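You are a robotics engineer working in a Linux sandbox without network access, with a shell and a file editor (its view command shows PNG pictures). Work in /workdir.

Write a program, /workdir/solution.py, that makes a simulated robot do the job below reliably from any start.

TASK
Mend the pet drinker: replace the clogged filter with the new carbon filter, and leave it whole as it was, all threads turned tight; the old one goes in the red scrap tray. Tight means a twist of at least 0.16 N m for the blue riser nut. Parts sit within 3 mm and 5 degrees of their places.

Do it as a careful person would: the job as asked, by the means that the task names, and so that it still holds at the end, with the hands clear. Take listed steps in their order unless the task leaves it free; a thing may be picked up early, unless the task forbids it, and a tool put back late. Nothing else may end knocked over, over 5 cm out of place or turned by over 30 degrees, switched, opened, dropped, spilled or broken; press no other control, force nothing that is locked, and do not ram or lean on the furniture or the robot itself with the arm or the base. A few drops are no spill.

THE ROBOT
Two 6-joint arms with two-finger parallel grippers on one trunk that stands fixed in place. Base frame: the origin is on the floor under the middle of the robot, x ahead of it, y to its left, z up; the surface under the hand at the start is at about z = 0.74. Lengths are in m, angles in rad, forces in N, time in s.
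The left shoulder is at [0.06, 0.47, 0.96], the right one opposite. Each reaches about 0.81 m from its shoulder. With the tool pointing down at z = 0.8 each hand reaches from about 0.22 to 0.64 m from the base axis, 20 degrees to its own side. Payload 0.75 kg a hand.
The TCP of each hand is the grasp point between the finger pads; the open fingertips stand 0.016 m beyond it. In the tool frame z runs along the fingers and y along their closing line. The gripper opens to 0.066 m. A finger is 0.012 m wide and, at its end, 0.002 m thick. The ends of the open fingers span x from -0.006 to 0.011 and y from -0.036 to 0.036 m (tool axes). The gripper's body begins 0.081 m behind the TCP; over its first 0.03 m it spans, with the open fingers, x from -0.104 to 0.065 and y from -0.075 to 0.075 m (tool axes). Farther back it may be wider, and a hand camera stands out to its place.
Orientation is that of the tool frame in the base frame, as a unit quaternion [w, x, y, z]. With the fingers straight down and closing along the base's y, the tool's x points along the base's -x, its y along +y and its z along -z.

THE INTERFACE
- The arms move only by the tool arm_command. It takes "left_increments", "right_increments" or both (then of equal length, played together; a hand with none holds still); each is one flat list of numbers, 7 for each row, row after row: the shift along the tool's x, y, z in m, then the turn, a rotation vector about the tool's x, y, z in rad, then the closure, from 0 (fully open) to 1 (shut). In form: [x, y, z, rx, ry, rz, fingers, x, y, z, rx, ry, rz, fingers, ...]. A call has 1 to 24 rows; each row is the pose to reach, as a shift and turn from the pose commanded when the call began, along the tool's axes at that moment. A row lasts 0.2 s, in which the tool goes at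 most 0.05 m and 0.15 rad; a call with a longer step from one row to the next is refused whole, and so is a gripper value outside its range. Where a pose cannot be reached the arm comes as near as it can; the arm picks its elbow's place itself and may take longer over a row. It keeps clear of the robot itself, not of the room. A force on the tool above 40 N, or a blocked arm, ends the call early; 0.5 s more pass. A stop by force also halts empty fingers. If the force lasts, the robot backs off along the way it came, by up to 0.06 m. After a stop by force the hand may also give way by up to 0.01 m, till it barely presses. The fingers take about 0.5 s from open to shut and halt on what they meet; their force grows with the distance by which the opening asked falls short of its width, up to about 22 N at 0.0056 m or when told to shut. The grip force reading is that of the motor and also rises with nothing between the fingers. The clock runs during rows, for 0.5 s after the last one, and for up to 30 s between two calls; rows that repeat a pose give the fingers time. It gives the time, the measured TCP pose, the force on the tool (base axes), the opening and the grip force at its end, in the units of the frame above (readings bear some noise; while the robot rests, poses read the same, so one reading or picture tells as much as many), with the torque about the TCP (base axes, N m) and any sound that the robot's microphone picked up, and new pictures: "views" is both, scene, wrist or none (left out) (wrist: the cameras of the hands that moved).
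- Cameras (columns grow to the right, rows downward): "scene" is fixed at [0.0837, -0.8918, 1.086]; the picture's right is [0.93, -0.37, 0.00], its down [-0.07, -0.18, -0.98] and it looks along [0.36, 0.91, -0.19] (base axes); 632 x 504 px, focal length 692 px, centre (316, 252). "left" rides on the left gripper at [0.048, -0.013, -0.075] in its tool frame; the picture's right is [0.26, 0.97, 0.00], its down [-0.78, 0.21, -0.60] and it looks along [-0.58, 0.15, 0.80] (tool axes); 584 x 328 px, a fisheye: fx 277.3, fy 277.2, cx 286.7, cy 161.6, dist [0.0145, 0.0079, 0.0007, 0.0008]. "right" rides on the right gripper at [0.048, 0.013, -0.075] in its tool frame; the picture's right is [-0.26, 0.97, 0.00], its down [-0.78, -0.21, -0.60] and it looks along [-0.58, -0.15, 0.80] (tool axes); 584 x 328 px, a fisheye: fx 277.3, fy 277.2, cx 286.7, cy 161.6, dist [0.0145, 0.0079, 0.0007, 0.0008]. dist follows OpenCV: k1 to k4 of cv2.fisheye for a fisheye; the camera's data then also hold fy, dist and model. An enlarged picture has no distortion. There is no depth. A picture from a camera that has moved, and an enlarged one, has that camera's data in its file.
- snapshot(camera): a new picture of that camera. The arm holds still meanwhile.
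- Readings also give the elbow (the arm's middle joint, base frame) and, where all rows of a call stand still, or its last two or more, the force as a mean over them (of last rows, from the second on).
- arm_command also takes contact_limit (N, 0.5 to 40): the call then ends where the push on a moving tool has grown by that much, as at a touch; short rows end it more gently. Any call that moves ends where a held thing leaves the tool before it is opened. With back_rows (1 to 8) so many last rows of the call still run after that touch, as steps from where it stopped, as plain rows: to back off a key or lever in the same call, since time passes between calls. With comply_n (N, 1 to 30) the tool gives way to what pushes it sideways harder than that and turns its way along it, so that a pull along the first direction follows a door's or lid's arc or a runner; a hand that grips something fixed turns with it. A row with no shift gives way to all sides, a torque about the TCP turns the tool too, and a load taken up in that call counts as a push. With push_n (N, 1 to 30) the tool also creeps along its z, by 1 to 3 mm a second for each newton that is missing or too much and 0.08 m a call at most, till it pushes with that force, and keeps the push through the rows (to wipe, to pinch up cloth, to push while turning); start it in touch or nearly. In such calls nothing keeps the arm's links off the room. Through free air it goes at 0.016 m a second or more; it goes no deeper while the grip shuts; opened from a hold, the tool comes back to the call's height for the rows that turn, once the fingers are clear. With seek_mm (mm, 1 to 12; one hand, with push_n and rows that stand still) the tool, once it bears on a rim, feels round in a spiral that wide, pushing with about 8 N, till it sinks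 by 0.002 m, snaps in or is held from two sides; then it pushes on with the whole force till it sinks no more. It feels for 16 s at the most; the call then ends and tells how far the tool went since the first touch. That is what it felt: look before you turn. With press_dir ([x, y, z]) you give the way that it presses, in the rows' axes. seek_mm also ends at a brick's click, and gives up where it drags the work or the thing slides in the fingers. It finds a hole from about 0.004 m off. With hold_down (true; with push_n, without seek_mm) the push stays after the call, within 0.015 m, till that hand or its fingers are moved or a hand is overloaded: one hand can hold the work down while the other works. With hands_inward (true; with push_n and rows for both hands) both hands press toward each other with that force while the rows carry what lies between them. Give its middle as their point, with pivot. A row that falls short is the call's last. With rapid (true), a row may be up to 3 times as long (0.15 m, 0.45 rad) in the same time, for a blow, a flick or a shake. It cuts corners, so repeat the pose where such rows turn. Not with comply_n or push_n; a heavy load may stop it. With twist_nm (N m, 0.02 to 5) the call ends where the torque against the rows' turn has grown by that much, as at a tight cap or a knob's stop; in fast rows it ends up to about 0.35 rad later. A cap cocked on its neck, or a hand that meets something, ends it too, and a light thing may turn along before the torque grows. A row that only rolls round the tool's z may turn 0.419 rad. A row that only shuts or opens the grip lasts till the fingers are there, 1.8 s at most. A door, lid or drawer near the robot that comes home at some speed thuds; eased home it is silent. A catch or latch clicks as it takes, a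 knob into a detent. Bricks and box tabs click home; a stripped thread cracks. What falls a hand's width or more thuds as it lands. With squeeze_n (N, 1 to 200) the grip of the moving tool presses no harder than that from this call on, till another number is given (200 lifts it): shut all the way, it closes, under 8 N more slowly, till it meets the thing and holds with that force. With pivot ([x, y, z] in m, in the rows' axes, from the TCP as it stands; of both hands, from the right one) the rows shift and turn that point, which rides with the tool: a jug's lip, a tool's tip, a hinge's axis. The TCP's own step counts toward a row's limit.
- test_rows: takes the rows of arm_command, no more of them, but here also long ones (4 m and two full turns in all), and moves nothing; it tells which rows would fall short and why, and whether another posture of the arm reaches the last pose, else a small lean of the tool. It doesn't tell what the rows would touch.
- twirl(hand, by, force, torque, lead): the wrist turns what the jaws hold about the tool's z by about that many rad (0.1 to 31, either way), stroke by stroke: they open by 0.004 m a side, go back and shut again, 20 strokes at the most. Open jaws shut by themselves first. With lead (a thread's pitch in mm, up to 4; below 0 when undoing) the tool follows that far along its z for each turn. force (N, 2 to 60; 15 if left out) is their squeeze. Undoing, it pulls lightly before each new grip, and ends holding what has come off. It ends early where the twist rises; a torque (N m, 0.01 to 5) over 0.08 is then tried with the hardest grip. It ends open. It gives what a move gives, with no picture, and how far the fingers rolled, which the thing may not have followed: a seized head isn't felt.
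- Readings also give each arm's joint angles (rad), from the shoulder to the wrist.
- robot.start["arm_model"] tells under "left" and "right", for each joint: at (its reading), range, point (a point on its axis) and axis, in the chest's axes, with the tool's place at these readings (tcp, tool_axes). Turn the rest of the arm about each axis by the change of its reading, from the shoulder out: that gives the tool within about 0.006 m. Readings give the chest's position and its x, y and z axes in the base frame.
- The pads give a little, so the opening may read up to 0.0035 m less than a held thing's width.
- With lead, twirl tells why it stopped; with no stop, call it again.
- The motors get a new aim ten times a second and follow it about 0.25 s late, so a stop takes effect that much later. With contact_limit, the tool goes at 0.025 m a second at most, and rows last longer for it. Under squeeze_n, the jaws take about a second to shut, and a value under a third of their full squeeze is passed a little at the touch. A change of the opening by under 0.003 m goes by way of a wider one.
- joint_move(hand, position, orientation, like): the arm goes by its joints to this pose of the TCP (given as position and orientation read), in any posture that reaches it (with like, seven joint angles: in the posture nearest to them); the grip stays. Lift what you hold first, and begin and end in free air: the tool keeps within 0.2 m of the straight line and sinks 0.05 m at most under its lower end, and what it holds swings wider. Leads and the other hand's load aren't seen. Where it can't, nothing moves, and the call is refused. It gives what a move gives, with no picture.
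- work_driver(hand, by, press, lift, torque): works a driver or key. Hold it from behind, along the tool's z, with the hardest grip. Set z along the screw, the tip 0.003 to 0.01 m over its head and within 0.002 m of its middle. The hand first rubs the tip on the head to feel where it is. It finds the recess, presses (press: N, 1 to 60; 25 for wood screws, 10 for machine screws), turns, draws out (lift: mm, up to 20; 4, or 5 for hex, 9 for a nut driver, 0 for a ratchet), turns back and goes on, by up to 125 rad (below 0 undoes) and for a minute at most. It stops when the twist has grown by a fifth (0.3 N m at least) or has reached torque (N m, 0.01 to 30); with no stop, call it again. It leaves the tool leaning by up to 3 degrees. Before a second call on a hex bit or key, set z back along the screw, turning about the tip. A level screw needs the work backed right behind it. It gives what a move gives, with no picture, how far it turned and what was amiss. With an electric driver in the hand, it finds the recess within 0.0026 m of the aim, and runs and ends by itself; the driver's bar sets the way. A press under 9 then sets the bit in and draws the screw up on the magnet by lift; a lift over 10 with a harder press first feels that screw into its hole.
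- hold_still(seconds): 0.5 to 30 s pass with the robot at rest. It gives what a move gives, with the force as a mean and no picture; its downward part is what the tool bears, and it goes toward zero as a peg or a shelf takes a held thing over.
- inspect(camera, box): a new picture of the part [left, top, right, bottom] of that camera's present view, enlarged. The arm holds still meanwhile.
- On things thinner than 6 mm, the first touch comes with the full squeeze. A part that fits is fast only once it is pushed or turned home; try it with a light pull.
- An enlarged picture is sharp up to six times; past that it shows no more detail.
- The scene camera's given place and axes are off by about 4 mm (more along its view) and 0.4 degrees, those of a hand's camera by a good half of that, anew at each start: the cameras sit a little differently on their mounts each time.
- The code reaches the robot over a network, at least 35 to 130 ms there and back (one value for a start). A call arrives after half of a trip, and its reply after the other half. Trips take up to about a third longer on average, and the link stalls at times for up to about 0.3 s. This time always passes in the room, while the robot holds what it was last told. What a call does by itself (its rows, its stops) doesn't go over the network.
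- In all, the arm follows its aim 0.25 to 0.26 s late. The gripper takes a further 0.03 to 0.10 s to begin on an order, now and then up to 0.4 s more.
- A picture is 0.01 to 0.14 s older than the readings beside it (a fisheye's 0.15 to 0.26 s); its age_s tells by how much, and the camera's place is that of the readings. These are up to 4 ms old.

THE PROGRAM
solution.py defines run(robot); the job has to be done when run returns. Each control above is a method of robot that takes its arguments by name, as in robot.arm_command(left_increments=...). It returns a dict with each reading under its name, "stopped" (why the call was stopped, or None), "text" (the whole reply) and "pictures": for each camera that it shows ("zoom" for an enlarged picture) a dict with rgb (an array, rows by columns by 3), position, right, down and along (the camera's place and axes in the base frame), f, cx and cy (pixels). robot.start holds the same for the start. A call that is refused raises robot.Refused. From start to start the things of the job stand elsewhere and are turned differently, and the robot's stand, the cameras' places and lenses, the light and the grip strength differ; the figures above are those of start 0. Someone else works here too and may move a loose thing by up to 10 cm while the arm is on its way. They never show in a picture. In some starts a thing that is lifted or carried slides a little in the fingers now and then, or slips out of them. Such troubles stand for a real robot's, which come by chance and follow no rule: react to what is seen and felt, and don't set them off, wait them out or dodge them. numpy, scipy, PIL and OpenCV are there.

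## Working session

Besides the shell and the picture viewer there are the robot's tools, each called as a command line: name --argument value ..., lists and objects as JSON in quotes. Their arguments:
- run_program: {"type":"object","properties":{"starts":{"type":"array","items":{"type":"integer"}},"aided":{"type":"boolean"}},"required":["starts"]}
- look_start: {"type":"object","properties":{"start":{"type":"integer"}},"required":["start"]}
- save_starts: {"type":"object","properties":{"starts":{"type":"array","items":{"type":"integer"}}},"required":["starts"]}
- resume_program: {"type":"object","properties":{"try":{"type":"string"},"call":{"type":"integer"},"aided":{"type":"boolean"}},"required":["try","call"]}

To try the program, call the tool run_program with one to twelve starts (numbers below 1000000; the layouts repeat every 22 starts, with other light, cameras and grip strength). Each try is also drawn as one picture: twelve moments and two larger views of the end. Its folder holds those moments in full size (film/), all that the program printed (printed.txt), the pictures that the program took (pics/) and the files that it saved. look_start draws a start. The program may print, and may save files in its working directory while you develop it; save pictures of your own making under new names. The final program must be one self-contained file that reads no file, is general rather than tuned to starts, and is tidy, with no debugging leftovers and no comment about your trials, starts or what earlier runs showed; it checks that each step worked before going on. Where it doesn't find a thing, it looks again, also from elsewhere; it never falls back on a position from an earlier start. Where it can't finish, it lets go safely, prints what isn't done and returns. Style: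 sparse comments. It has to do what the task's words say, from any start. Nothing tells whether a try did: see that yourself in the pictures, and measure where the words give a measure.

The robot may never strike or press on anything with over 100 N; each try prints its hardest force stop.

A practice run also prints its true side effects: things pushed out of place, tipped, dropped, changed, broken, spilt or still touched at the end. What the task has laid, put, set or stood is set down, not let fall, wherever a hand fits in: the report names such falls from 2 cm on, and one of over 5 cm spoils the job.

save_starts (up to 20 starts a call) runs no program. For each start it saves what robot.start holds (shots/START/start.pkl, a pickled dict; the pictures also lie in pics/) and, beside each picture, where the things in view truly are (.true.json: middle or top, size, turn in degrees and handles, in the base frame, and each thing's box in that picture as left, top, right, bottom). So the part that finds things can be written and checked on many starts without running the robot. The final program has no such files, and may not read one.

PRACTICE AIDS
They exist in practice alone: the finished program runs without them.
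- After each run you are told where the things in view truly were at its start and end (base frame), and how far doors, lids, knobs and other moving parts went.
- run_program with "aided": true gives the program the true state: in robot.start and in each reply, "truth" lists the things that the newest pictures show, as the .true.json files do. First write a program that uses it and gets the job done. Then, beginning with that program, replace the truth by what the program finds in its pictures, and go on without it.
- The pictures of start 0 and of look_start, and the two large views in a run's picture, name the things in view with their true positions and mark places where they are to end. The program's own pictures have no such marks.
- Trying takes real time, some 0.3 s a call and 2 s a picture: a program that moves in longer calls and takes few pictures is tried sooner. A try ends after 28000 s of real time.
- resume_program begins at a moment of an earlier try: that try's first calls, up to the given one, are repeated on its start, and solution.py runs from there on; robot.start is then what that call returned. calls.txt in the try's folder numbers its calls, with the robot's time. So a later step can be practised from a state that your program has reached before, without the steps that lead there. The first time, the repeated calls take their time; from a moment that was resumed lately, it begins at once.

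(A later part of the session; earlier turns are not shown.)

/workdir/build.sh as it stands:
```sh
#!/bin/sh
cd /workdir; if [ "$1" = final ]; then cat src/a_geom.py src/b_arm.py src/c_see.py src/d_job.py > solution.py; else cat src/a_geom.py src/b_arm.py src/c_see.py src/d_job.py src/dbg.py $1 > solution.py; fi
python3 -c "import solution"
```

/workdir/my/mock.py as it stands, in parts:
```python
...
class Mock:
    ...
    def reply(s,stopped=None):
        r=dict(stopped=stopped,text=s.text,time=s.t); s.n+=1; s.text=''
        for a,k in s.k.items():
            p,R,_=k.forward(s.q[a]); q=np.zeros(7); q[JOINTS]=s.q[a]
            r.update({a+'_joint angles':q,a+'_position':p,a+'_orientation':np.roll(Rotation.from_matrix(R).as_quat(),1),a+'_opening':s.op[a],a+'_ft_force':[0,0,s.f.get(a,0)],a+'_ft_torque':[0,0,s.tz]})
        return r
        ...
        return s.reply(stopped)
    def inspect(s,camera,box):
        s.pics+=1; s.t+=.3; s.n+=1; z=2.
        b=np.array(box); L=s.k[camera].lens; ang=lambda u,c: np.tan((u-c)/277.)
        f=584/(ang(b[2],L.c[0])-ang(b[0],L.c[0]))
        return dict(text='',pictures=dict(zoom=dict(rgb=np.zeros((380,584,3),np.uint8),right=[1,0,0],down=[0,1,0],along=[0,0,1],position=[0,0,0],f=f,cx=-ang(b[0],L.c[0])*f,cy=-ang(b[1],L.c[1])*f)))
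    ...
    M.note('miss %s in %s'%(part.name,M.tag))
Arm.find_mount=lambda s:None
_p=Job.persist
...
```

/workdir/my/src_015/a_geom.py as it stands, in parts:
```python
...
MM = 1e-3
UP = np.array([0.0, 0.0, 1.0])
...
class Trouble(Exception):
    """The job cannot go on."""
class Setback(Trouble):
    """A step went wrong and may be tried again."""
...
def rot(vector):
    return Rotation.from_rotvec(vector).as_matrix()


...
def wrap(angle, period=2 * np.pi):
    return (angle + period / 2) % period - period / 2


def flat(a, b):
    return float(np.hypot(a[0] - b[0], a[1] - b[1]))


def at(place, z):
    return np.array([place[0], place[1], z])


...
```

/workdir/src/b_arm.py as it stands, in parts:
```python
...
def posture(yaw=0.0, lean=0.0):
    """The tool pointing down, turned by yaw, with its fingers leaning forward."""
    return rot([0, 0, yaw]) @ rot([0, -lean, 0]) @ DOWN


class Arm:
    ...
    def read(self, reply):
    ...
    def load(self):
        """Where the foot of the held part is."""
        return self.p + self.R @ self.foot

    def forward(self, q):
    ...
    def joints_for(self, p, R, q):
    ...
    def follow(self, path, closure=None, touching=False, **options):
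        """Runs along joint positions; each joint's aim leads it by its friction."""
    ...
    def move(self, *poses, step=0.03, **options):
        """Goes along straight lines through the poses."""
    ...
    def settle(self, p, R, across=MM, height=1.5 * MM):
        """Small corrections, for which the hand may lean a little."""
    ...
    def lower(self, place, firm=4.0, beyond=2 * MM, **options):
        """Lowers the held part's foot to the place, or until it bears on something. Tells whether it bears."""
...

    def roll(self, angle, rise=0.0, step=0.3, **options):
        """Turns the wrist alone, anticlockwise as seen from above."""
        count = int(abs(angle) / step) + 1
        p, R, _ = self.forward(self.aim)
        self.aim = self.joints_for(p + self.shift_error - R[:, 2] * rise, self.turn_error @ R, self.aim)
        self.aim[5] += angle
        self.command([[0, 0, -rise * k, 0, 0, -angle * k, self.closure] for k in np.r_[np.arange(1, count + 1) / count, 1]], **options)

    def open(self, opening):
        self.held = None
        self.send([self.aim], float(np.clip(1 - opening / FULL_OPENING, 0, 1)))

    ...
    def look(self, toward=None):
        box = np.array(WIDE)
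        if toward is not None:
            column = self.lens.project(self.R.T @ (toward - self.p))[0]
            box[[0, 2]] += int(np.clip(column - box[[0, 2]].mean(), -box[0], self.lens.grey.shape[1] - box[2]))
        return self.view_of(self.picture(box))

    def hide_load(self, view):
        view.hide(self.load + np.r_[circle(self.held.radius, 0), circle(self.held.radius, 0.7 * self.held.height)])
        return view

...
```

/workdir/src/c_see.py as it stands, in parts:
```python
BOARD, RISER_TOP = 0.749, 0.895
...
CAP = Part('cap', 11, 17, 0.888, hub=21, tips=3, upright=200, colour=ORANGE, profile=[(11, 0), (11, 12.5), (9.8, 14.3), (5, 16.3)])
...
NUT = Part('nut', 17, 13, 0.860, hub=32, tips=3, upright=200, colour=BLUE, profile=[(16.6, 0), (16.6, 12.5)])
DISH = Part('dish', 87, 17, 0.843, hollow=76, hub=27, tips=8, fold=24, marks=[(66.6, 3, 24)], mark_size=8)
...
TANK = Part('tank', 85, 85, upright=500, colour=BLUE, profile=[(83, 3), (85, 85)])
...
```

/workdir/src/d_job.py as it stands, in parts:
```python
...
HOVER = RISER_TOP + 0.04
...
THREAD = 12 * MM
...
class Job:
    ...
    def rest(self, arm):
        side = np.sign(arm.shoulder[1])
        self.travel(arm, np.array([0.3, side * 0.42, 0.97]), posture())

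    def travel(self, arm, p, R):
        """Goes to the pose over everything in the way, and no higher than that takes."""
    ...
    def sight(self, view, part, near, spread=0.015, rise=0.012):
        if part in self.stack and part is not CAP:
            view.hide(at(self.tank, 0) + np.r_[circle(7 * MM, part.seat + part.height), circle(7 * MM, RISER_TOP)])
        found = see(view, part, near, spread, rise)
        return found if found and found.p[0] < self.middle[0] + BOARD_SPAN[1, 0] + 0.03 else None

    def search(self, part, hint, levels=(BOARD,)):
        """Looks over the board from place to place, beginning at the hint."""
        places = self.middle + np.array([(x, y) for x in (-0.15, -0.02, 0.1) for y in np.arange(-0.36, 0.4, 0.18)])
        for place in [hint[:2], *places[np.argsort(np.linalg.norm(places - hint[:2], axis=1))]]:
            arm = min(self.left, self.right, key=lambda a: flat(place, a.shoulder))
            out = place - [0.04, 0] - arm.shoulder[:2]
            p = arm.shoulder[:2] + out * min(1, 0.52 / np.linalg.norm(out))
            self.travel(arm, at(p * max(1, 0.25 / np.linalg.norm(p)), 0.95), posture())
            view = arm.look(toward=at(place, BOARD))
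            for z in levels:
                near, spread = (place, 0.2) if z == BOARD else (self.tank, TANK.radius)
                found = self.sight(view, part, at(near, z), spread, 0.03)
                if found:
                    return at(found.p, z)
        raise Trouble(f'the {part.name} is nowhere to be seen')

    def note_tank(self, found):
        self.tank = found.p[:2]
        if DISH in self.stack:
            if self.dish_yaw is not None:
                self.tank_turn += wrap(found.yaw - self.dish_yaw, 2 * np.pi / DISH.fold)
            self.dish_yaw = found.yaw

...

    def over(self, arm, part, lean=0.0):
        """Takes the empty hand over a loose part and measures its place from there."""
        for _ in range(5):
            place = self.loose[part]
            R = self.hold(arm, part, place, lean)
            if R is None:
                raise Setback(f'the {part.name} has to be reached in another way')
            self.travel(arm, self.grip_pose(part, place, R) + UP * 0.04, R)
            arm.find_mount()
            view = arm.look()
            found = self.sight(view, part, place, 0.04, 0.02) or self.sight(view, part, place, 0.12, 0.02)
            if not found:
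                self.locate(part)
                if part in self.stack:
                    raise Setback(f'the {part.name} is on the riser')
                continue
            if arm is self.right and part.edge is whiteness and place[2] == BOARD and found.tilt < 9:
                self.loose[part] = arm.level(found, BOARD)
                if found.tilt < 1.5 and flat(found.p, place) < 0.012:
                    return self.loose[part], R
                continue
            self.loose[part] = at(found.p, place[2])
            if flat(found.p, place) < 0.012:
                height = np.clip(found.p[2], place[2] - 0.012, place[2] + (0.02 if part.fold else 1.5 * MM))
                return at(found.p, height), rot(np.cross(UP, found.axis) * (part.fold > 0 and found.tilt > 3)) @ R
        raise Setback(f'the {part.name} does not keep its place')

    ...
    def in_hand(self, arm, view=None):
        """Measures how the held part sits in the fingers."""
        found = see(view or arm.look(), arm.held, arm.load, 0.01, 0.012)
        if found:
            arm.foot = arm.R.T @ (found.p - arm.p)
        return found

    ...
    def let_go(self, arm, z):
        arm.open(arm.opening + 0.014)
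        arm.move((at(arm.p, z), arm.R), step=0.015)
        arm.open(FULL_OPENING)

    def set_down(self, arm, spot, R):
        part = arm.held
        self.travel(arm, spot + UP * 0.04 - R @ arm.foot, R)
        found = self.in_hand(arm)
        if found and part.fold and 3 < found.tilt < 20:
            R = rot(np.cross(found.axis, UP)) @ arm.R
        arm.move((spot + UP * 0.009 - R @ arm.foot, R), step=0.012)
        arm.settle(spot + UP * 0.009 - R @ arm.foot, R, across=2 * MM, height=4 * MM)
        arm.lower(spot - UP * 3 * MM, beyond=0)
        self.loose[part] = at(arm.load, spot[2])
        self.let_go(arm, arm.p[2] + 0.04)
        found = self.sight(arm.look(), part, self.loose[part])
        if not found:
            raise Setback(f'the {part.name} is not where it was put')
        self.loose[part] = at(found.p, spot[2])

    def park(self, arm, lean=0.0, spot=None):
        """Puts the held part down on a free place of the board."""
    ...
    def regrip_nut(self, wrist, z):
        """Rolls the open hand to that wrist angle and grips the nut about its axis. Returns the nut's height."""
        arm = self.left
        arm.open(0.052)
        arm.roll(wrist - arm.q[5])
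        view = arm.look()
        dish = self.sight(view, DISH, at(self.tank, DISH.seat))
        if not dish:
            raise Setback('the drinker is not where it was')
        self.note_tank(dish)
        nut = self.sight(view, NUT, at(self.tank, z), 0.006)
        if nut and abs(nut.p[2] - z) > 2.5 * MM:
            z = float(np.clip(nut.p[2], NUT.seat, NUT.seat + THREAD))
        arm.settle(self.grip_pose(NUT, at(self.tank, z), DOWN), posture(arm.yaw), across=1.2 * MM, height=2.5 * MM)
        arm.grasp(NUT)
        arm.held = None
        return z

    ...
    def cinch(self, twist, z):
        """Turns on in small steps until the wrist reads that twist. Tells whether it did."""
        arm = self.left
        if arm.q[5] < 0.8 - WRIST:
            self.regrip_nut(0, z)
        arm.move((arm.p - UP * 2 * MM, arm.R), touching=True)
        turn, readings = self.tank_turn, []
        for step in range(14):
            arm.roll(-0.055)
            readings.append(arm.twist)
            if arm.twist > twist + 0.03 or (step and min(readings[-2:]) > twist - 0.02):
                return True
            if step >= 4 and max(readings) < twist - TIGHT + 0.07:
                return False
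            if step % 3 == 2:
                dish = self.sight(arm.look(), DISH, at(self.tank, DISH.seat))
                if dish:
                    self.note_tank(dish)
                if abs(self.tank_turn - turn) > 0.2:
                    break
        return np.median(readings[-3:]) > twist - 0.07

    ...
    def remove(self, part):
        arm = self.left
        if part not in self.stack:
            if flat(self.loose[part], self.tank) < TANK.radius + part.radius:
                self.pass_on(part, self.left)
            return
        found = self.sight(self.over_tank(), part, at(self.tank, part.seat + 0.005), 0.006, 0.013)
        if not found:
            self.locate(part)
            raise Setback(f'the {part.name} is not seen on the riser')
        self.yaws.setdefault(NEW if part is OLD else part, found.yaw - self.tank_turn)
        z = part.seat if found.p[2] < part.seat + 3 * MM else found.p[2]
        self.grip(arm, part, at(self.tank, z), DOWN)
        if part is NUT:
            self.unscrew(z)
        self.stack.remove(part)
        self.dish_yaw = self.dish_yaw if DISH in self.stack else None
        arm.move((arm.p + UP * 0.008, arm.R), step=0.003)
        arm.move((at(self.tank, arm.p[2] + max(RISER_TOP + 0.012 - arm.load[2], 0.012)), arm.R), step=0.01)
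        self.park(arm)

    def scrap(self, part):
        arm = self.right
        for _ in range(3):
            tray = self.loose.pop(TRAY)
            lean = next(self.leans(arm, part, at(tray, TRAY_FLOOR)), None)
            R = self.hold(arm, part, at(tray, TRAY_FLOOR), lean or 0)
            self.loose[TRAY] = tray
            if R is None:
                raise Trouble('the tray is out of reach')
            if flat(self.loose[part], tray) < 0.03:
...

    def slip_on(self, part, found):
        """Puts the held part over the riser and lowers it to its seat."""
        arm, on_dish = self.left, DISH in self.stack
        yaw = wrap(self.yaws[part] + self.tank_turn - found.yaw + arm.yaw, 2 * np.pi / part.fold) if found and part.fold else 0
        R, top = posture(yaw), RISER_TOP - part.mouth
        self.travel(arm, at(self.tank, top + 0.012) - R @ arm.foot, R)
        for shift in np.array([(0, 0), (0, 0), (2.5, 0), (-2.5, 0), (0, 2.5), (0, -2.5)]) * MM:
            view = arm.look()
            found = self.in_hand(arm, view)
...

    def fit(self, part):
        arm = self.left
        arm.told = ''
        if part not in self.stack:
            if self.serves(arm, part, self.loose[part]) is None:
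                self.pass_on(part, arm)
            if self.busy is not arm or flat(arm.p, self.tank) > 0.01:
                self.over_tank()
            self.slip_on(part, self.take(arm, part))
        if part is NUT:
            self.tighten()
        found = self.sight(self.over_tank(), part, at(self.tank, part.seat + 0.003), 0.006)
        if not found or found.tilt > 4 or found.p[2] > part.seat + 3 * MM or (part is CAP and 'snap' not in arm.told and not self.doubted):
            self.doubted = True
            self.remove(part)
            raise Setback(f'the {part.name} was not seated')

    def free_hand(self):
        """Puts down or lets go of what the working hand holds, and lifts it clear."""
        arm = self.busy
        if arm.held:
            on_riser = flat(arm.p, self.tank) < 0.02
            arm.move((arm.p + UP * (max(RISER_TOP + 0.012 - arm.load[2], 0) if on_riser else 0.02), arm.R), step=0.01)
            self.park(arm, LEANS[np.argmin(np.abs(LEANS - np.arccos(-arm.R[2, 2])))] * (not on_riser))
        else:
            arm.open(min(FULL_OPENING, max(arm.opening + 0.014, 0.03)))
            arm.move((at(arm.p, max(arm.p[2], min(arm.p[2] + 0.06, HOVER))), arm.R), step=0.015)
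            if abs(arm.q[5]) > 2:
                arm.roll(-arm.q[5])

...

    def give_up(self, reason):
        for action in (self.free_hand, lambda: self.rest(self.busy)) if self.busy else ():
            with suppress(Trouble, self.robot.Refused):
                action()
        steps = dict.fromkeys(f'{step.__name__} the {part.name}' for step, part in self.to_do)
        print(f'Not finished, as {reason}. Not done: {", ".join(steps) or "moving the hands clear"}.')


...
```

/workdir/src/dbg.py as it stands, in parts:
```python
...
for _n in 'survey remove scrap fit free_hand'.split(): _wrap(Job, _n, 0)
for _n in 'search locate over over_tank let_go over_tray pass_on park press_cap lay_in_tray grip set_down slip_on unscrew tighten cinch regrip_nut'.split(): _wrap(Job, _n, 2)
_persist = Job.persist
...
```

```bash
cd /workdir && python3 - <<'E'
import re
def sub(path, old, new):
    s=open(path).read(); assert s.count(old)==1,(path,old,s.count(old)); open(path,'w').write(s.replace(old,new))
B,D='src/b_arm.py','src/d_job.py'
sub(B,'''    def roll(self, angle''','''    def circle_down(self, place, radius):
        """Lowers the held part's foot to the place while the wrist moves it round in small circles."""
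        q, foot = self.q, self.R @ self.foot
        p, R, J = self.forward(q)
        wrist = (J[:3] + np.cross(J[3:].T, foot).T)[:2, 3:5]
        path = []
        for k, z in enumerate(np.linspace(self.load[2], place[2], 24)[1:], 1):
            q = self.joints_for(at(place, z) - foot + p - self.read_p, self.turn_error @ R, q)
            sway = np.linalg.solve(wrist, radius * np.array([np.cos(0.9 * k), np.sin(0.9 * k)]))
            path.append(q + np.r_[0, 0, 0, sway, 0] * (k < 23))
        self.follow(path, touching=True)

    def roll(self, angle''')
sub(D,'''        for place in [hint[:2], *places[np.argsort(np.linalg.norm(places - hint[:2], axis=1))]]:
''','''        order = np.linalg.norm(places - hint[:2], axis=1) + (places[:, 1] * hint[1] < 0)
        for place in [hint[:2], *places[np.argsort(order)]]:
''')
s=open(D).read()
a=s.index('    def note_tank'); b=s.index('    def over(self')
s=s[:a]+'''    def see_tank(self, view, spread=0.015):
        """Measures where the drinker stands, by its dish if that is on. Tells whether it was seen."""
        dish = DISH not in self.loose and self.sight(view, DISH, at(self.tank, DISH.seat), spread, 0.015)
        found = dish or DISH not in self.stack and self.sight(view, TANK, at(self.tank, BOARD), spread, 0.015)
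        if dish and self.dish_yaw is not None:
            self.tank_turn += wrap(dish.yaw - self.dish_yaw, 2 * np.pi / DISH.fold)
        if found:
            self.tank, self.dish_yaw = found.p[:2], dish.yaw if dish else None
        return bool(found)

    def over_tank(self):
        """Takes the empty left hand over the riser and measures its place from there."""
        arm = self.left
        for _ in range(5):
            if flat(arm.p, self.tank) > 4 * MM or abs(arm.p[2] - HOVER) > 0.008 or abs(arm.yaw) > 0.1 or arm.closure:
                self.travel(arm, at(self.tank, HOVER), posture())
            view = arm.look()
            if not self.see_tank(view, 0.12):
                self.tank = self.search(TANK, self.tank)[:2]
            elif flat(arm.p, self.tank) < 6 * MM:
                return view
        raise Trouble('the drinker cannot be made out')

'''+s[b:]
open(D,'w').write(s)
sub(D,'''        dish = self.sight(view, DISH, at(self.tank, DISH.seat))
        if not dish:
            raise Setback('the drinker is not where it was')
        self.note_tank(dish)
        nut =''','''        if not self.see_tank(view):
            raise Setback('the drinker is not where it was')
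        nut =''')
sub(D,'''                dish = self.sight(arm.look(), DISH, at(self.tank, DISH.seat))
                if dish:
                    self.note_tank(dish)
''','''                self.see_tank(arm.look())
''')
sub(D,'''        z = part.seat if found.p[2] < part.seat + 3 * MM else found.p[2]
''','''        z = part.seat if part is CAP or found.p[2] < part.seat + 4.5 * MM else found.p[2]
''')
sub(D,'''        self.dish_yaw = self.dish_yaw if DISH in self.stack else None
        arm.move((arm.p + UP * 0.008, arm.R), step=0.003)
        arm.move((at(self.tank, arm.p[2] + max(RISER_TOP + 0.012 - arm.load[2], 0.012)), arm.R), step=0.01)
        self.park(arm)
''','''        self.dish_yaw = self.dish_yaw if DISH in self.stack else None
        arm.move((arm.p + UP * 0.008, arm.R), step=0.003)
        self.draw_off()
        self.park(arm)

    def draw_off(self):
        """Lifts the held part clear of the riser."""
        arm = self.left
        for _ in range(4):
            if arm.load[2] > RISER_TOP + 0.007:
                return
            arm.move((at(self.tank, RISER_TOP + 0.013) - arm.R @ arm.foot, arm.R), step=0.005, touching=True, contact_limit=9)
        raise Setback(f'the {arm.held.name} does not come off the riser')
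''')
s=open(D).read()
a=s.index('    def slip_on'); b=s.index('    def fit(self')
s=s[:a]+'''    def work_in(self, top, shift):
        """Feels the held part's bore onto the riser, whose tip it meets at that height. Tells whether it went on."""
        arm, z = self.left, top - 2 * MM
        for radius in np.array([1.5, 2, 2.5, 3, 3.5]) * MM:
            arm.circle_down(at(self.tank + shift, z), radius)
            if arm.load[2] < top - 4.5 * MM or arm.push > 7:
                break
            z = min(z, arm.load[2]) - 3 * MM if arm.push < 3 else arm.load[2] - 2 * MM
        return arm.load[2] < top - 4.5 * MM

    def slip_on(self, part, found):
        """Puts the held part over the riser and lowers it to its seat."""
        arm = self.left
        yaw = wrap(self.yaws[part] + self.tank_turn - found.yaw + arm.yaw, 2 * np.pi / part.fold) if found and part.fold else 0
        R, top = posture(yaw), RISER_TOP - part.mouth
        self.travel(arm, at(self.tank, top + 0.012) - R @ arm.foot, R)
        for shift in np.array([(0, 0), (0, 0), (-2.5, 0), (2.5, 0), (0, 2.5), (0, -2.5)]) * MM:
            view = arm.look()
            found = self.in_hand(arm, view)
            if found and part.fold and found.tilt > 2.5:
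                if found.tilt > 12:
                    raise Setback(f'the {part.name} sits askew in the fingers')
                R = rot(np.cross(found.axis, UP)) @ arm.R
            if DISH in self.stack and not self.see_tank(arm.hide_load(view)):
                raise Setback('the drinker is not where it was')
            arm.settle(at(self.tank + shift, top + 0.006) - R @ arm.foot, R, across=1.8 * MM, height=3 * MM)
            if self.work_in(top, shift):
                break
            arm.move((at(arm.p, arm.p[2] + top + 0.01 - arm.load[2]), R), step=0.005)
        else:
            raise Setback(f'the {part.name} does not go on the riser')
        seat = part.seat + (THREAD if part is NUT else 0)
        for _ in range(3):
            if arm.load[2] > seat + 0.012:
                arm.move((at(self.tank, seat + 0.005) - arm.R @ arm.foot, arm.R), step=0.008, touching=True, contact_limit=12)
        if part is CAP:
            self.press_cap()
        elif arm.load[2] < seat + 0.012:
            arm.lower(at(arm.load, seat - 0.003), firm=5, beyond=0)
        if arm.load[2] > seat + 0.005:
            raise Setback(f'the {part.name} sticks on the riser')
        self.loose.pop(part, None)
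        self.stack.append(part)
        self.let_go(arm, HOVER)

    def press_cap(self):
        arm = self.left
        for depth in np.array([3, 5, 7, 9, 11, 13]) * MM:
            if arm.push > (10 if 'snap' in arm.told else 24):
                break
            arm.move((arm.p - UP * depth, arm.R), step=0.003, touching=True)

    def seated(self, part):
        found = self.sight(self.over_tank(), part, at(self.tank, part.seat + 0.003), 0.006, 0.015)
        if part is CAP:
            return found and ('snap' in self.left.told or self.doubted)
        return found and found.tilt < 4 and found.p[2] < part.seat + (4.5 if part is NUT else 3) * MM

'''+s[b:]
open(D,'w').write(s)
sub(D,'''        found = self.sight(self.over_tank(), part, at(self.tank, part.seat + 0.003), 0.006)
        if not found or found.tilt > 4 or found.p[2] > part.seat + 3 * MM or (part is CAP and 'snap' not in arm.told and not self.doubted):
''','''        if not self.seated(part):
''')
sub(D,'''            arm.move((arm.p + UP * (max(RISER_TOP + 0.012 - arm.load[2], 0) if on_riser else 0.02), arm.R), step=0.01)
''','''            if on_riser:
                self.draw_off()
            else:
                arm.move((arm.p + UP * 0.02, arm.R), step=0.01)
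''')
sub(D,'''        arm.lower(spot - UP * 3 * MM, beyond=0)
''','''        arm.lower(spot - UP * 3 * MM, beyond=0, contact_limit=15)
''')
sub(D,'''    def give_up(self, reason):
        for action in (self.free_hand, lambda: self.rest(self.busy)) if self.busy else ():
''','''    def leave_load(self):
        """Lowers what could not be put away until it bears on something, and lets go."""
        arm = self.busy
        if arm.held:
            arm.lower(at(arm.load, BOARD), contact_limit=6)
            self.let_go(arm, arm.p[2] + 0.05)

    def give_up(self, reason):
        for action in (self.free_hand, self.leave_load, lambda: self.rest(self.busy)) if self.busy else ():
''')
sub('src/dbg.py',"press_cap lay_in_tray","press_cap work_in draw_off lay_in_tray")
sub('my/mock.py',"    def inspect(s","    def hold_still(s,seconds):\n        s.t+=seconds; return s.reply()\n    def inspect(s")
sub('my/mock.py',"Arm.find_mount=lambda s:None","Arm.find_mount=lambda s:setattr(s,'mounted',True)")
E
./build.sh && time python3 my/mock.py 0 5 8 13 18
```

```text
== 0 tank [0.43  0.052] new [-0.149 -0.212]
The drinker is mended.
   cap[-108, 332] 50 leaf[-41, 343] 74 nut[40, 345] 185 dish[42, 212] 209 siev[-128, 197] 234 clog[-142, -82] 259 clog[45, -310] 299 new [0, 0] 363 siev[0, 0] 397 dish[0, 0] 431 nut[0, 0] 591 leaf[0, 0] 624 cap[0, 0] 658 clog[45, -310] 667
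   calls 355 pics 75 t 671 cpu 16 []
== 5 tank [0.48  0.152] new [-0.16  -0.257]
The drinker is mended.
   cap[-108, 332] 53 leaf[-41, 344] 77 nut[40, 345] 188 dish[42, 212] 213 siev[-128, 197] 238 clog[-142, -82] 263 clog[45, -310] 303 new [0, 0] 367 siev[0, 0] 402 dish[0, 0] 435 nut[0, 0] 596 leaf[0, 0] 630 cap[0, 0] 664 clog[45, -310] 673
   calls 356 pics 75 t 677 cpu 14 []
== 8 tank [0.48  0.152] new [-0.092 -0.161]
The drinker is mended.
   cap[-108, 332] 53 leaf[-41, 344] 77 nut[40, 345] 188 dish[42, 212] 213 siev[-128, 197] 238 clog[-147, -47] 263 clog[45, -310] 304 new [0, 0] 348 siev[0, 0] 382 dish[0, 0] 415 nut[0, 0] 577 leaf[0, 0] 611 cap[0, 0] 645 clog[45, -310] 654
   calls 341 pics 71 t 659 cpu 14 []
== 13 tank [0.53  0.152] new [-0.146 -0.147]
The drinker is mended.
   cap[-108, 332] 52 leaf[-41, 344] 77 nut[40, 345] 187 dish[42, 212] 212 siev[-128, 197] 236 clog[-147, 48] 262 new [0, 0] 300 clog[45, -310] 359 siev[0, 0] 402 dish[0, 0] 436 nut[0, 0] 597 leaf[0, 0] 631 cap[0, 0] 664 clog[45, -310] 674
   calls 357 pics 76 t 679 cpu 16 []
== 18 tank [0.43  0.152] new [ 0.012 -0.149]
The drinker is mended.
   cap[-108, 332] 54 leaf[-41, 344] 78 nut[41, 345] 189 dish[42, 212] 214 siev[-128, 197] 239 clog[-142, -82] 264 clog[45, -310] 303 new [0, 0] 367 siev[0, 0] 401 dish[0, 0] 434 nut[0, 0] 598 leaf[0, 0] 632 cap[0, 0] 665 clog[45, -310] 674
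   calls 357 pics 75 t 678 cpu 15 []
real	1m17.125s
user	1m14.277s
sys	0m2.316s
```

run_program --starts '[4,7,10,11,13,14,18,21,1,5,6,12]' --aided true

```text
start 4: the program ran to its end; ended at 746 s after 395 calls; force stops 0; side effects: none; picture: runs/018_start4/film.png
truly, at the start (base frame, m): carbon filter middle [0.254, -0.113, 0.76], turned 135.0 degrees; steel hair sieve middle [0.43, 0.052, 0.832], turned -90.0 degrees; white drinking dish middle [0.43, 0.052, 0.851], turned -90.0 degrees; green leaf spout middle [0.43, 0.052, 0.88], turned -90.0 degrees; blue riser nut middle [0.43, 0.052, 0.866], turned -90.0 degrees; orange spout cap middle [0.43, 0.052, 0.896], turned -90.0 degrees; clogged filter middle [0.43, 0.052, 0.818], turned -90.0 degrees; drinker scrap top [0.475, -0.258, 0.753], turned -90.0 degrees; pet drinker tank middle [0.43, 0.052, 0.822], turned -90.0 degrees; red scrap tray middle [0.475, -0.258, 0.764], turned -90.0 degrees; grey drinker board middle [0.4, 0.052, 0.744], turned -90.0 degrees; pet drinker leaflet middle [0.69, 0.052, 0.873], turned -90.0 degrees
truly, at the end (base frame, m): carbon filter middle [0.425, 0.053, 0.818], turned 136.0 degrees; steel hair sieve middle [0.425, 0.053, 0.832], turned -98.0 degrees; white drinking dish middle [0.425, 0.053, 0.851], turned -99.0 degrees; green leaf spout middle [0.425, 0.053, 0.88], turned -97.0 degrees; orange spout cap middle [0.425, 0.054, 0.896], turned -89.0 degrees; clogged filter middle [0.477, -0.262, 0.764], turned -136.0 degrees; drinker scrap top [0.475, -0.258, 0.753], turned -90.0 degrees; red scrap tray middle [0.475, -0.258, 0.764], turned -90.0 degrees; pet drinker tank middle [0.425, 0.054, 0.822], turned -96.0 degrees; grey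 drinker board middle [0.4, 0.052, 0.744], turned -90.0 degrees
The drinker is mended.

start 7: the program ran to its end; ended at 696 s after 405 calls; force stops 0; side effects: none; picture: runs/018_start7/film.png
truly, at the start (base frame, m): carbon filter middle [0.317, -0.092, 0.76], turned 91.0 degrees; steel hair sieve middle [0.43, 0.052, 0.832], turned -90.0 degrees; white drinking dish middle [0.43, 0.052, 0.851], turned -90.0 degrees; green leaf spout middle [0.43, 0.052, 0.88], turned -90.0 degrees; blue riser nut middle [0.43, 0.052, 0.866], turned -90.0 degrees; orange spout cap middle [0.43, 0.052, 0.896], turned -90.0 degrees; drinker scrap top [0.475, -0.258, 0.753], turned -90.0 degrees; pet drinker tank middle [0.43, 0.052, 0.822], turned -90.0 degrees; red scrap tray middle [0.475, -0.258, 0.764], turned -90.0 degrees; grey drinker board middle [0.4, 0.052, 0.744], turned -90.0 degrees; pet drinker leaflet middle [0.69, 0.052, 0.873], turned -90.0 degrees
truly, at the end (base frame, m): carbon filter middle [0.425, 0.056, 0.818], turned 95.0 degrees; steel hair sieve middle [0.425, 0.057, 0.832], turned -87.0 degrees; white drinking dish middle [0.425, 0.056, 0.851], turned -87.0 degrees; green leaf spout middle [0.425, 0.057, 0.88], turned -88.0 degrees; blue riser nut middle [0.425, 0.057, 0.866], turned 13.0 degrees; orange spout cap middle [0.425, 0.057, 0.896], turned -90.0 degrees; clogged filter middle [0.476, -0.254, 0.764], turned -106.0 degrees; drinker scrap top [0.475, -0.258, 0.753], turned -90.0 degrees; red scrap tray middle [0.475, -0.258, 0.764], turned -90.0 degrees; pet drinker tank middle [0.425, 0.057, 0.822], turned -89.0 degrees; grey drinker board middle [0.4, 0.052, 0.744], turned -90.0 degrees
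The drinker is mended.

start 10: the program ran to its end; ended at 737 s after 425 calls; force stops 0; side effects: none; picture: runs/018_start10/film.png
truly, at the start (base frame, m): carbon filter middle [0.342, -0.12, 0.76], turned 16.0 degrees; white drinking dish middle [0.48, 0.102, 0.851], turned -90.0 degrees; green leaf spout middle [0.48, 0.102, 0.88], turned -90.0 degrees; orange spout cap middle [0.48, 0.102, 0.896], turned -90.0 degrees; clogged filter middle [0.48, 0.102, 0.818], turned -90.0 degrees; drinker scrap top [0.525, -0.208, 0.753], turned -90.0 degrees; pet drinker tank middle [0.48, 0.102, 0.822], turned -90.0 degrees; grey drinker board middle [0.45, 0.102, 0.744], turned -90.0 degrees; red scrap tray middle [0.525, -0.208, 0.764], turned -90.0 degrees; pet drinker leaflet middle [0.74, 0.102, 0.873], turned -90.0 degrees
truly, at the end (base frame, m): carbon filter middle [0.475, 0.101, 0.818], turned 27.0 degrees; steel hair sieve middle [0.475, 0.101, 0.832], turned -92.0 degrees; white drinking dish middle [0.475, 0.101, 0.851], turned -93.0 degrees; green leaf spout middle [0.475, 0.1, 0.88], turned -93.0 degrees; orange spout cap middle [0.475, 0.1, 0.896], turned -89.0 degrees; clogged filter middle [0.525, -0.205, 0.764], turned -89.0 degrees; drinker scrap top [0.525, -0.208, 0.753], turned -90.0 degrees; red scrap tray middle [0.525, -0.208, 0.764], turned -90.0 degrees; pet drinker tank middle [0.475, 0.1, 0.822], turned -92.0 degrees; grey drinker board middle [0.45, 0.102, 0.744], turned -90.0 degrees
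The drinker is mended.

start 11: the program ran to its end; ended at 722 s after 386 calls; force stops 0; side effects: none; picture: runs/018_start11/film.png
truly, at the start (base frame, m): carbon filter middle [0.27, -0.082, 0.76], turned -171.0 degrees; steel hair sieve middle [0.43, 0.102, 0.832], turned -90.0 degrees; white drinking dish middle [0.43, 0.102, 0.851], turned -90.0 degrees; green leaf spout middle [0.43, 0.102, 0.88], turned -90.0 degrees; blue riser nut middle [0.43, 0.102, 0.866], turned -90.0 degrees; orange spout cap middle [0.43, 0.102, 0.896], turned -90.0 degrees; clogged filter middle [0.43, 0.102, 0.818], turned -90.0 degrees; drinker scrap top [0.475, -0.208, 0.753], turned -90.0 degrees; pet drinker tank middle [0.43, 0.102, 0.822], turned -90.0 degrees; grey drinker board middle [0.4, 0.102, 0.744], turned -90.0 degrees; red scrap tray middle [0.475, -0.208, 0.764], turned -90.0 degrees; pet drinker leaflet middle [0.69, 0.102, 0.873], turned -90.0 degrees
truly, at the end (base frame, m): carbon filter middle [0.43, 0.102, 0.818], turned -161.0 degrees; steel hair sieve middle [0.43, 0.103, 0.832], turned -91.0 degrees; white drinking dish middle [0.43, 0.103, 0.851], turned -91.0 degrees; green leaf spout middle [0.429, 0.103, 0.88], turned -90.0 degrees; blue riser nut middle [0.43, 0.103, 0.866], turned 18.0 degrees; clogged filter middle [0.475, -0.206, 0.764], turned -89.0 degrees; drinker scrap top [0.475, -0.208, 0.753], turned -90.0 degrees; red scrap tray middle [0.475, -0.208, 0.764], turned -90.0 degrees; pet drinker tank middle [0.43, 0.103, 0.822], turned -90.0 degrees; grey drinker board middle [0.4, 0.102, 0.744], turned -90.0 degrees
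The drinker is mended.

start 13: the program ran to its end; ended at 822 s after 443 calls; force stops 0; side effects: none; picture: runs/018_start13/film.png
truly, at the start (base frame, m): carbon filter middle [0.384, 0.005, 0.76], turned -95.0 degrees; steel hair sieve middle [0.53, 0.152, 0.832], turned -90.0 degrees; white drinking dish middle [0.53, 0.152, 0.851], turned -90.0 degrees; green leaf spout middle [0.53, 0.152, 0.88], turned -90.0 degrees; orange spout cap middle [0.53, 0.152, 0.896], turned -90.0 degrees; clogged filter middle [0.53, 0.152, 0.818], turned -90.0 degrees; drinker scrap top [0.575, -0.158, 0.753], turned -90.0 degrees; pet drinker tank middle [0.53, 0.152, 0.822], turned -90.0 degrees; grey drinker board middle [0.5, 0.152, 0.744], turned -90.0 degrees; red scrap tray middle [0.575, -0.158, 0.764], turned -90.0 degrees
truly, at the end (base frame, m): carbon filter middle [0.527, 0.158, 0.818], turned -105.0 degrees; steel hair sieve middle [0.527, 0.158, 0.832], turned -101.0 degrees; white drinking dish middle [0.526, 0.158, 0.851], turned -100.0 degrees; green leaf spout middle [0.527, 0.158, 0.88], turned -86.0 degrees; orange spout cap middle [0.527, 0.158, 0.896], turned -89.0 degrees; clogged filter middle [0.574, -0.157, 0.764], turned -116.0 degrees; drinker scrap top [0.575, -0.158, 0.753], turned -90.0 degrees; pet drinker tank middle [0.527, 0.158, 0.822], turned -101.0 degrees; grey drinker board middle [0.5, 0.152, 0.744], turned -90.0 degrees; red scrap tray middle [0.575, -0.158, 0.764], turned -90.0 degrees
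The drinker is mended.

start 14: the program ran to its end; ended at 754 s after 388 calls; force stops 0; side effects: none; picture: runs/018_start14/film.png
truly, at the start (base frame, m): carbon filter middle [0.365, -0.045, 0.76], turned -118.0 degrees; white drinking dish middle [0.48, 0.202, 0.851], turned -90.0 degrees; green leaf spout middle [0.48, 0.202, 0.88], turned -90.0 degrees; orange spout cap middle [0.48, 0.202, 0.896], turned -90.0 degrees; clogged filter middle [0.48, 0.202, 0.818], turned -90.0 degrees; drinker scrap top [0.525, -0.108, 0.753], turned -90.0 degrees; pet drinker tank middle [0.48, 0.202, 0.822], turned -90.0 degrees; red scrap tray middle [0.525, -0.108, 0.764], turned -90.0 degrees; grey drinker board middle [0.45, 0.202, 0.744], turned -90.0 degrees
truly, at the end (base frame, m): carbon filter middle [0.48, 0.202, 0.818], turned -90.0 degrees; white drinking dish middle [0.481, 0.201, 0.851], turned -92.0 degrees; green leaf spout middle [0.48, 0.202, 0.88], turned -92.0 degrees; orange spout cap middle [0.48, 0.202, 0.896], turned -91.0 degrees; clogged filter middle [0.525, -0.103, 0.764], turned -116.0 degrees; drinker scrap top [0.525, -0.108, 0.753], turned -90.0 degrees; pet drinker tank middle [0.48, 0.202, 0.822], turned -91.0 degrees; grey drinker board middle [0.45, 0.202, 0.744], turned -90.0 degrees; red scrap tray middle [0.525, -0.108, 0.764], turned -90.0 degrees
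the clogged filter has to be reached in another way: trying again
The drinker is mended.

start 18: the program ran to its end; ended at 742 s after 398 calls; force stops 0; side effects: none; picture: runs/018_start18/film.png
truly, at the start (base frame, m): carbon filter middle [0.442, 0.003, 0.76], turned -23.0 degrees; steel hair sieve middle [0.43, 0.152, 0.832], turned -90.0 degrees; white drinking dish middle [0.43, 0.152, 0.851], turned -90.0 degrees; green leaf spout middle [0.43, 0.152, 0.88], turned -90.0 degrees; blue riser nut middle [0.43, 0.152, 0.866], turned -90.0 degrees; orange spout cap middle [0.43, 0.152, 0.896], turned -90.0 degrees; drinker scrap top [0.475, -0.158, 0.753], turned -90.0 degrees; red scrap tray middle [0.475, -0.158, 0.764], turned -90.0 degrees; pet drinker tank middle [0.43, 0.152, 0.822], turned -90.0 degrees; grey drinker board middle [0.4, 0.152, 0.744], turned -90.0 degrees; pet drinker leaflet middle [0.69, 0.152, 0.873], turned -90.0 degrees
truly, at the end (base frame, m): carbon filter middle [0.432, 0.154, 0.818], turned -31.0 degrees; steel hair sieve middle [0.431, 0.154, 0.832], turned -95.0 degrees; white drinking dish middle [0.432, 0.154, 0.851], turned -92.0 degrees; green leaf spout middle [0.43, 0.154, 0.88], turned -95.0 degrees; blue riser nut middle [0.431, 0.154, 0.866], turned 18.0 degrees; orange spout cap middle [0.431, 0.154, 0.896], turned -91.0 degrees; clogged filter middle [0.476, -0.158, 0.764], turned -89.0 degrees; drinker scrap top [0.475, -0.158, 0.753], turned -90.0 degrees; pet drinker tank middle [0.431, 0.154, 0.822], turned -93.0 degrees; grey drinker board middle [0.4, 0.152, 0.744], turned -90.0 degrees; red scrap tray middle [0.475, -0.158, 0.764], turned -90.0 degrees
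The drinker is mended.

start 21: the program ran to its end; ended at 747 s after 426 calls; force stops 0; side effects: none; picture: runs/018_start21/film.png
truly, at the start (base frame, m): carbon filter middle [0.325, -0.109, 0.76], turned -55.0 degrees; white drinking dish middle [0.48, 0.102, 0.851], turned -90.0 degrees; green leaf spout middle [0.48, 0.102, 0.88], turned -90.0 degrees; orange spout cap middle [0.48, 0.102, 0.896], turned -90.0 degrees; drinker scrap top [0.525, -0.208, 0.753], turned -90.0 degrees; pet drinker tank middle [0.48, 0.102, 0.822], turned -90.0 degrees; grey drinker board middle [0.45, 0.102, 0.744], turned -90.0 degrees; red scrap tray middle [0.525, -0.208, 0.764], turned -90.0 degrees
truly, at the end (base frame, m): carbon filter middle [0.478, 0.102, 0.818], turned -30.0 degrees; steel hair sieve middle [0.478, 0.102, 0.832], turned -88.0 degrees; white drinking dish middle [0.478, 0.103, 0.851], turned -88.0 degrees; green leaf spout middle [0.478, 0.103, 0.88], turned -87.0 degrees; orange spout cap middle [0.477, 0.103, 0.896], turned -90.0 degrees; clogged filter middle [0.527, -0.206, 0.764], turned -87.0 degrees; drinker scrap top [0.525, -0.208, 0.753], turned -90.0 degrees; red scrap tray middle [0.525, -0.208, 0.764], turned -90.0 degrees; pet drinker tank middle [0.477, 0.103, 0.822], turned -88.0 degrees; grey drinker board middle [0.45, 0.102, 0.744], turned -90.0 degrees
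The drinker is mended.

start 1: the program ran to its end; ended at 746 s after 402 calls; force stops 0; side effects: none; picture: runs/018_start1/film.png
truly, at the start (base frame, m): carbon filter middle [0.445, 0.008, 0.76], turned -139.0 degrees; white drinking dish middle [0.43, 0.152, 0.851], turned -90.0 degrees; green leaf spout middle [0.43, 0.152, 0.88], turned -90.0 degrees; orange spout cap middle [0.43, 0.152, 0.896], turned -90.0 degrees; clogged filter middle [0.43, 0.152, 0.818], turned -90.0 degrees; drinker scrap top [0.475, -0.158, 0.753], turned -90.0 degrees; red scrap tray middle [0.475, -0.158, 0.764], turned -90.0 degrees; pet drinker tank middle [0.43, 0.152, 0.822], turned -90.0 degrees; grey drinker board middle [0.4, 0.152, 0.744], turned -90.0 degrees; pet drinker leaflet middle [0.69, 0.152, 0.873], turned -90.0 degrees
truly, at the end (base frame, m): carbon filter middle [0.431, 0.153, 0.818], turned -151.0 degrees; white drinking dish middle [0.431, 0.153, 0.851], turned -89.0 degrees; green leaf spout middle [0.43, 0.154, 0.88], turned -92.0 degrees; orange spout cap middle [0.43, 0.153, 0.896], turned -90.0 degrees; clogged filter middle [0.475, -0.156, 0.764], turned -121.0 degrees; drinker scrap top [0.475, -0.158, 0.753], turned -90.0 degrees; pet drinker tank middle [0.43, 0.153, 0.822], turned -91.0 degrees; grey drinker board middle [0.4, 0.152, 0.744], turned -90.0 degrees; red scrap tray middle [0.475, -0.158, 0.764], turned -90.0 degrees
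The drinker is mended.

start 5: the program ran to its end; ended at 767 s after 422 calls; force stops 0; side effects: none; picture: runs/018_start5/film.png
truly, at the start (base frame, m): carbon filter middle [0.32, -0.105, 0.76], turned -101.0 degrees; steel hair sieve middle [0.48, 0.152, 0.832], turned -90.0 degrees; white drinking dish middle [0.48, 0.152, 0.851], turned -90.0 degrees; green leaf spout middle [0.48, 0.152, 0.88], turned -90.0 degrees; blue riser nut middle [0.48, 0.152, 0.866], turned -90.0 degrees; orange spout cap middle [0.48, 0.152, 0.896], turned -90.0 degrees; clogged filter middle [0.48, 0.152, 0.818], turned -90.0 degrees; drinker scrap top [0.525, -0.158, 0.753], turned -90.0 degrees; red scrap tray middle [0.525, -0.158, 0.764], turned -90.0 degrees; pet drinker tank middle [0.48, 0.152, 0.822], turned -90.0 degrees; grey drinker board middle [0.45, 0.152, 0.744], turned -90.0 degrees
truly, at the end (base frame, m): carbon filter middle [0.477, 0.155, 0.818], turned -99.0 degrees; steel hair sieve middle [0.477, 0.155, 0.832], turned -87.0 degrees; white drinking dish middle [0.477, 0.155, 0.851], turned -88.0 degrees; green leaf spout middle [0.477, 0.156, 0.88], turned -88.0 degrees; blue riser nut middle [0.477, 0.156, 0.866], turned 24.0 degrees; orange spout cap middle [0.477, 0.156, 0.896], turned -95.0 degrees; clogged filter middle [0.525, -0.157, 0.764], turned -114.0 degrees; drinker scrap top [0.525, -0.158, 0.753], turned -90.0 degrees; pet drinker tank middle [0.477, 0.156, 0.822], turned -87.0 degrees; grey drinker board middle [0.45, 0.152, 0.744], turned -90.0 degrees; red scrap tray middle [0.525, -0.158, 0.764], turned -90.0 degrees
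the cap slipped out of the fingers: trying again
the sieve slipped out of the fingers: trying again
the sieve slipped out of the fingers: trying again
The drinker is mended.

start 6: the program ran to its end; ended at 730 s after 383 calls; force stops 0; side effects: none; picture: runs/018_start6/film.png
truly, at the start (base frame, m): carbon filter middle [0.275, -0.083, 0.76], turned -14.0 degrees; steel hair sieve middle [0.43, 0.152, 0.832], turned -90.0 degrees; white drinking dish middle [0.43, 0.152, 0.851], turned -90.0 degrees; green leaf spout middle [0.43, 0.152, 0.88], turned -90.0 degrees; blue riser nut middle [0.43, 0.152, 0.866], turned -90.0 degrees; orange spout cap middle [0.43, 0.152, 0.896], turned -90.0 degrees; clogged filter middle [0.43, 0.152, 0.818], turned -90.0 degrees; drinker scrap top [0.475, -0.158, 0.753], turned -90.0 degrees; pet drinker tank middle [0.43, 0.152, 0.822], turned -90.0 degrees; red scrap tray middle [0.475, -0.158, 0.764], turned -90.0 degrees; grey drinker board middle [0.4, 0.152, 0.744], turned -90.0 degrees; pet drinker leaflet middle [0.69, 0.152, 0.873], turned -90.0 degrees
truly, at the end (base frame, m): carbon filter middle [0.43, 0.151, 0.818], turned -29.0 degrees; white drinking dish middle [0.43, 0.15, 0.851], turned -91.0 degrees; green leaf spout middle [0.429, 0.151, 0.88], turned -92.0 degrees; orange spout cap middle [0.429, 0.151, 0.896], turned -89.0 degrees; clogged filter middle [0.475, -0.156, 0.764], turned -90.0 degrees; drinker scrap top [0.475, -0.158, 0.753], turned -90.0 degrees; pet drinker tank middle [0.429, 0.151, 0.822], turned -91.0 degrees; grey drinker board middle [0.4, 0.152, 0.744], turned -90.0 degrees; red scrap tray middle [0.475, -0.158, 0.764], turned -90.0 degrees
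The drinker is mended.

start 12: the program ran to its end; ended at 755 s after 435 calls; force stops 0; side effects: none; picture: runs/018_start12/film.png
truly, at the start (base frame, m): carbon filter middle [0.301, -0.15, 0.76], turned 33.0 degrees; steel hair sieve middle [0.43, 0.052, 0.832], turned -90.0 degrees; white drinking dish middle [0.43, 0.052, 0.851], turned -90.0 degrees; green leaf spout middle [0.43, 0.052, 0.88], turned -90.0 degrees; blue riser nut middle [0.43, 0.052, 0.866], turned -90.0 degrees; orange spout cap middle [0.43, 0.052, 0.896], turned -90.0 degrees; drinker scrap top [0.475, -0.258, 0.753], turned -90.0 degrees; pet drinker tank middle [0.43, 0.052, 0.822], turned -90.0 degrees; grey drinker board middle [0.4, 0.052, 0.744], turned -90.0 degrees; red scrap tray middle [0.475, -0.258, 0.764], turned -90.0 degrees; pet drinker leaflet middle [0.69, 0.052, 0.873], turned -90.0 degrees
truly, at the end (base frame, m): carbon filter middle [0.422, 0.058, 0.818], turned 94.0 degrees; steel hair sieve middle [0.422, 0.057, 0.832], turned -87.0 degrees; white drinking dish middle [0.422, 0.057, 0.851], turned -88.0 degrees; green leaf spout middle [0.422, 0.057, 0.88], turned -88.0 degrees; blue riser nut middle [0.422, 0.058, 0.866], turned 20.0 degrees; orange spout cap middle [0.422, 0.058, 0.896], turned -91.0 degrees; clogged filter middle [0.477, -0.258, 0.764], turned -87.0 degrees; drinker scrap top [0.475, -0.258, 0.753], turned -90.0 degrees; red scrap tray middle [0.475, -0.258, 0.764], turned -90.0 degrees; pet drinker tank middle [0.422, 0.058, 0.822], turned -88.0 degrees; grey drinker board middle [0.4, 0.052, 0.744], turned -90.0 degrees
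the new filter has to be reached in another way: trying again
The drinker is mended.
```

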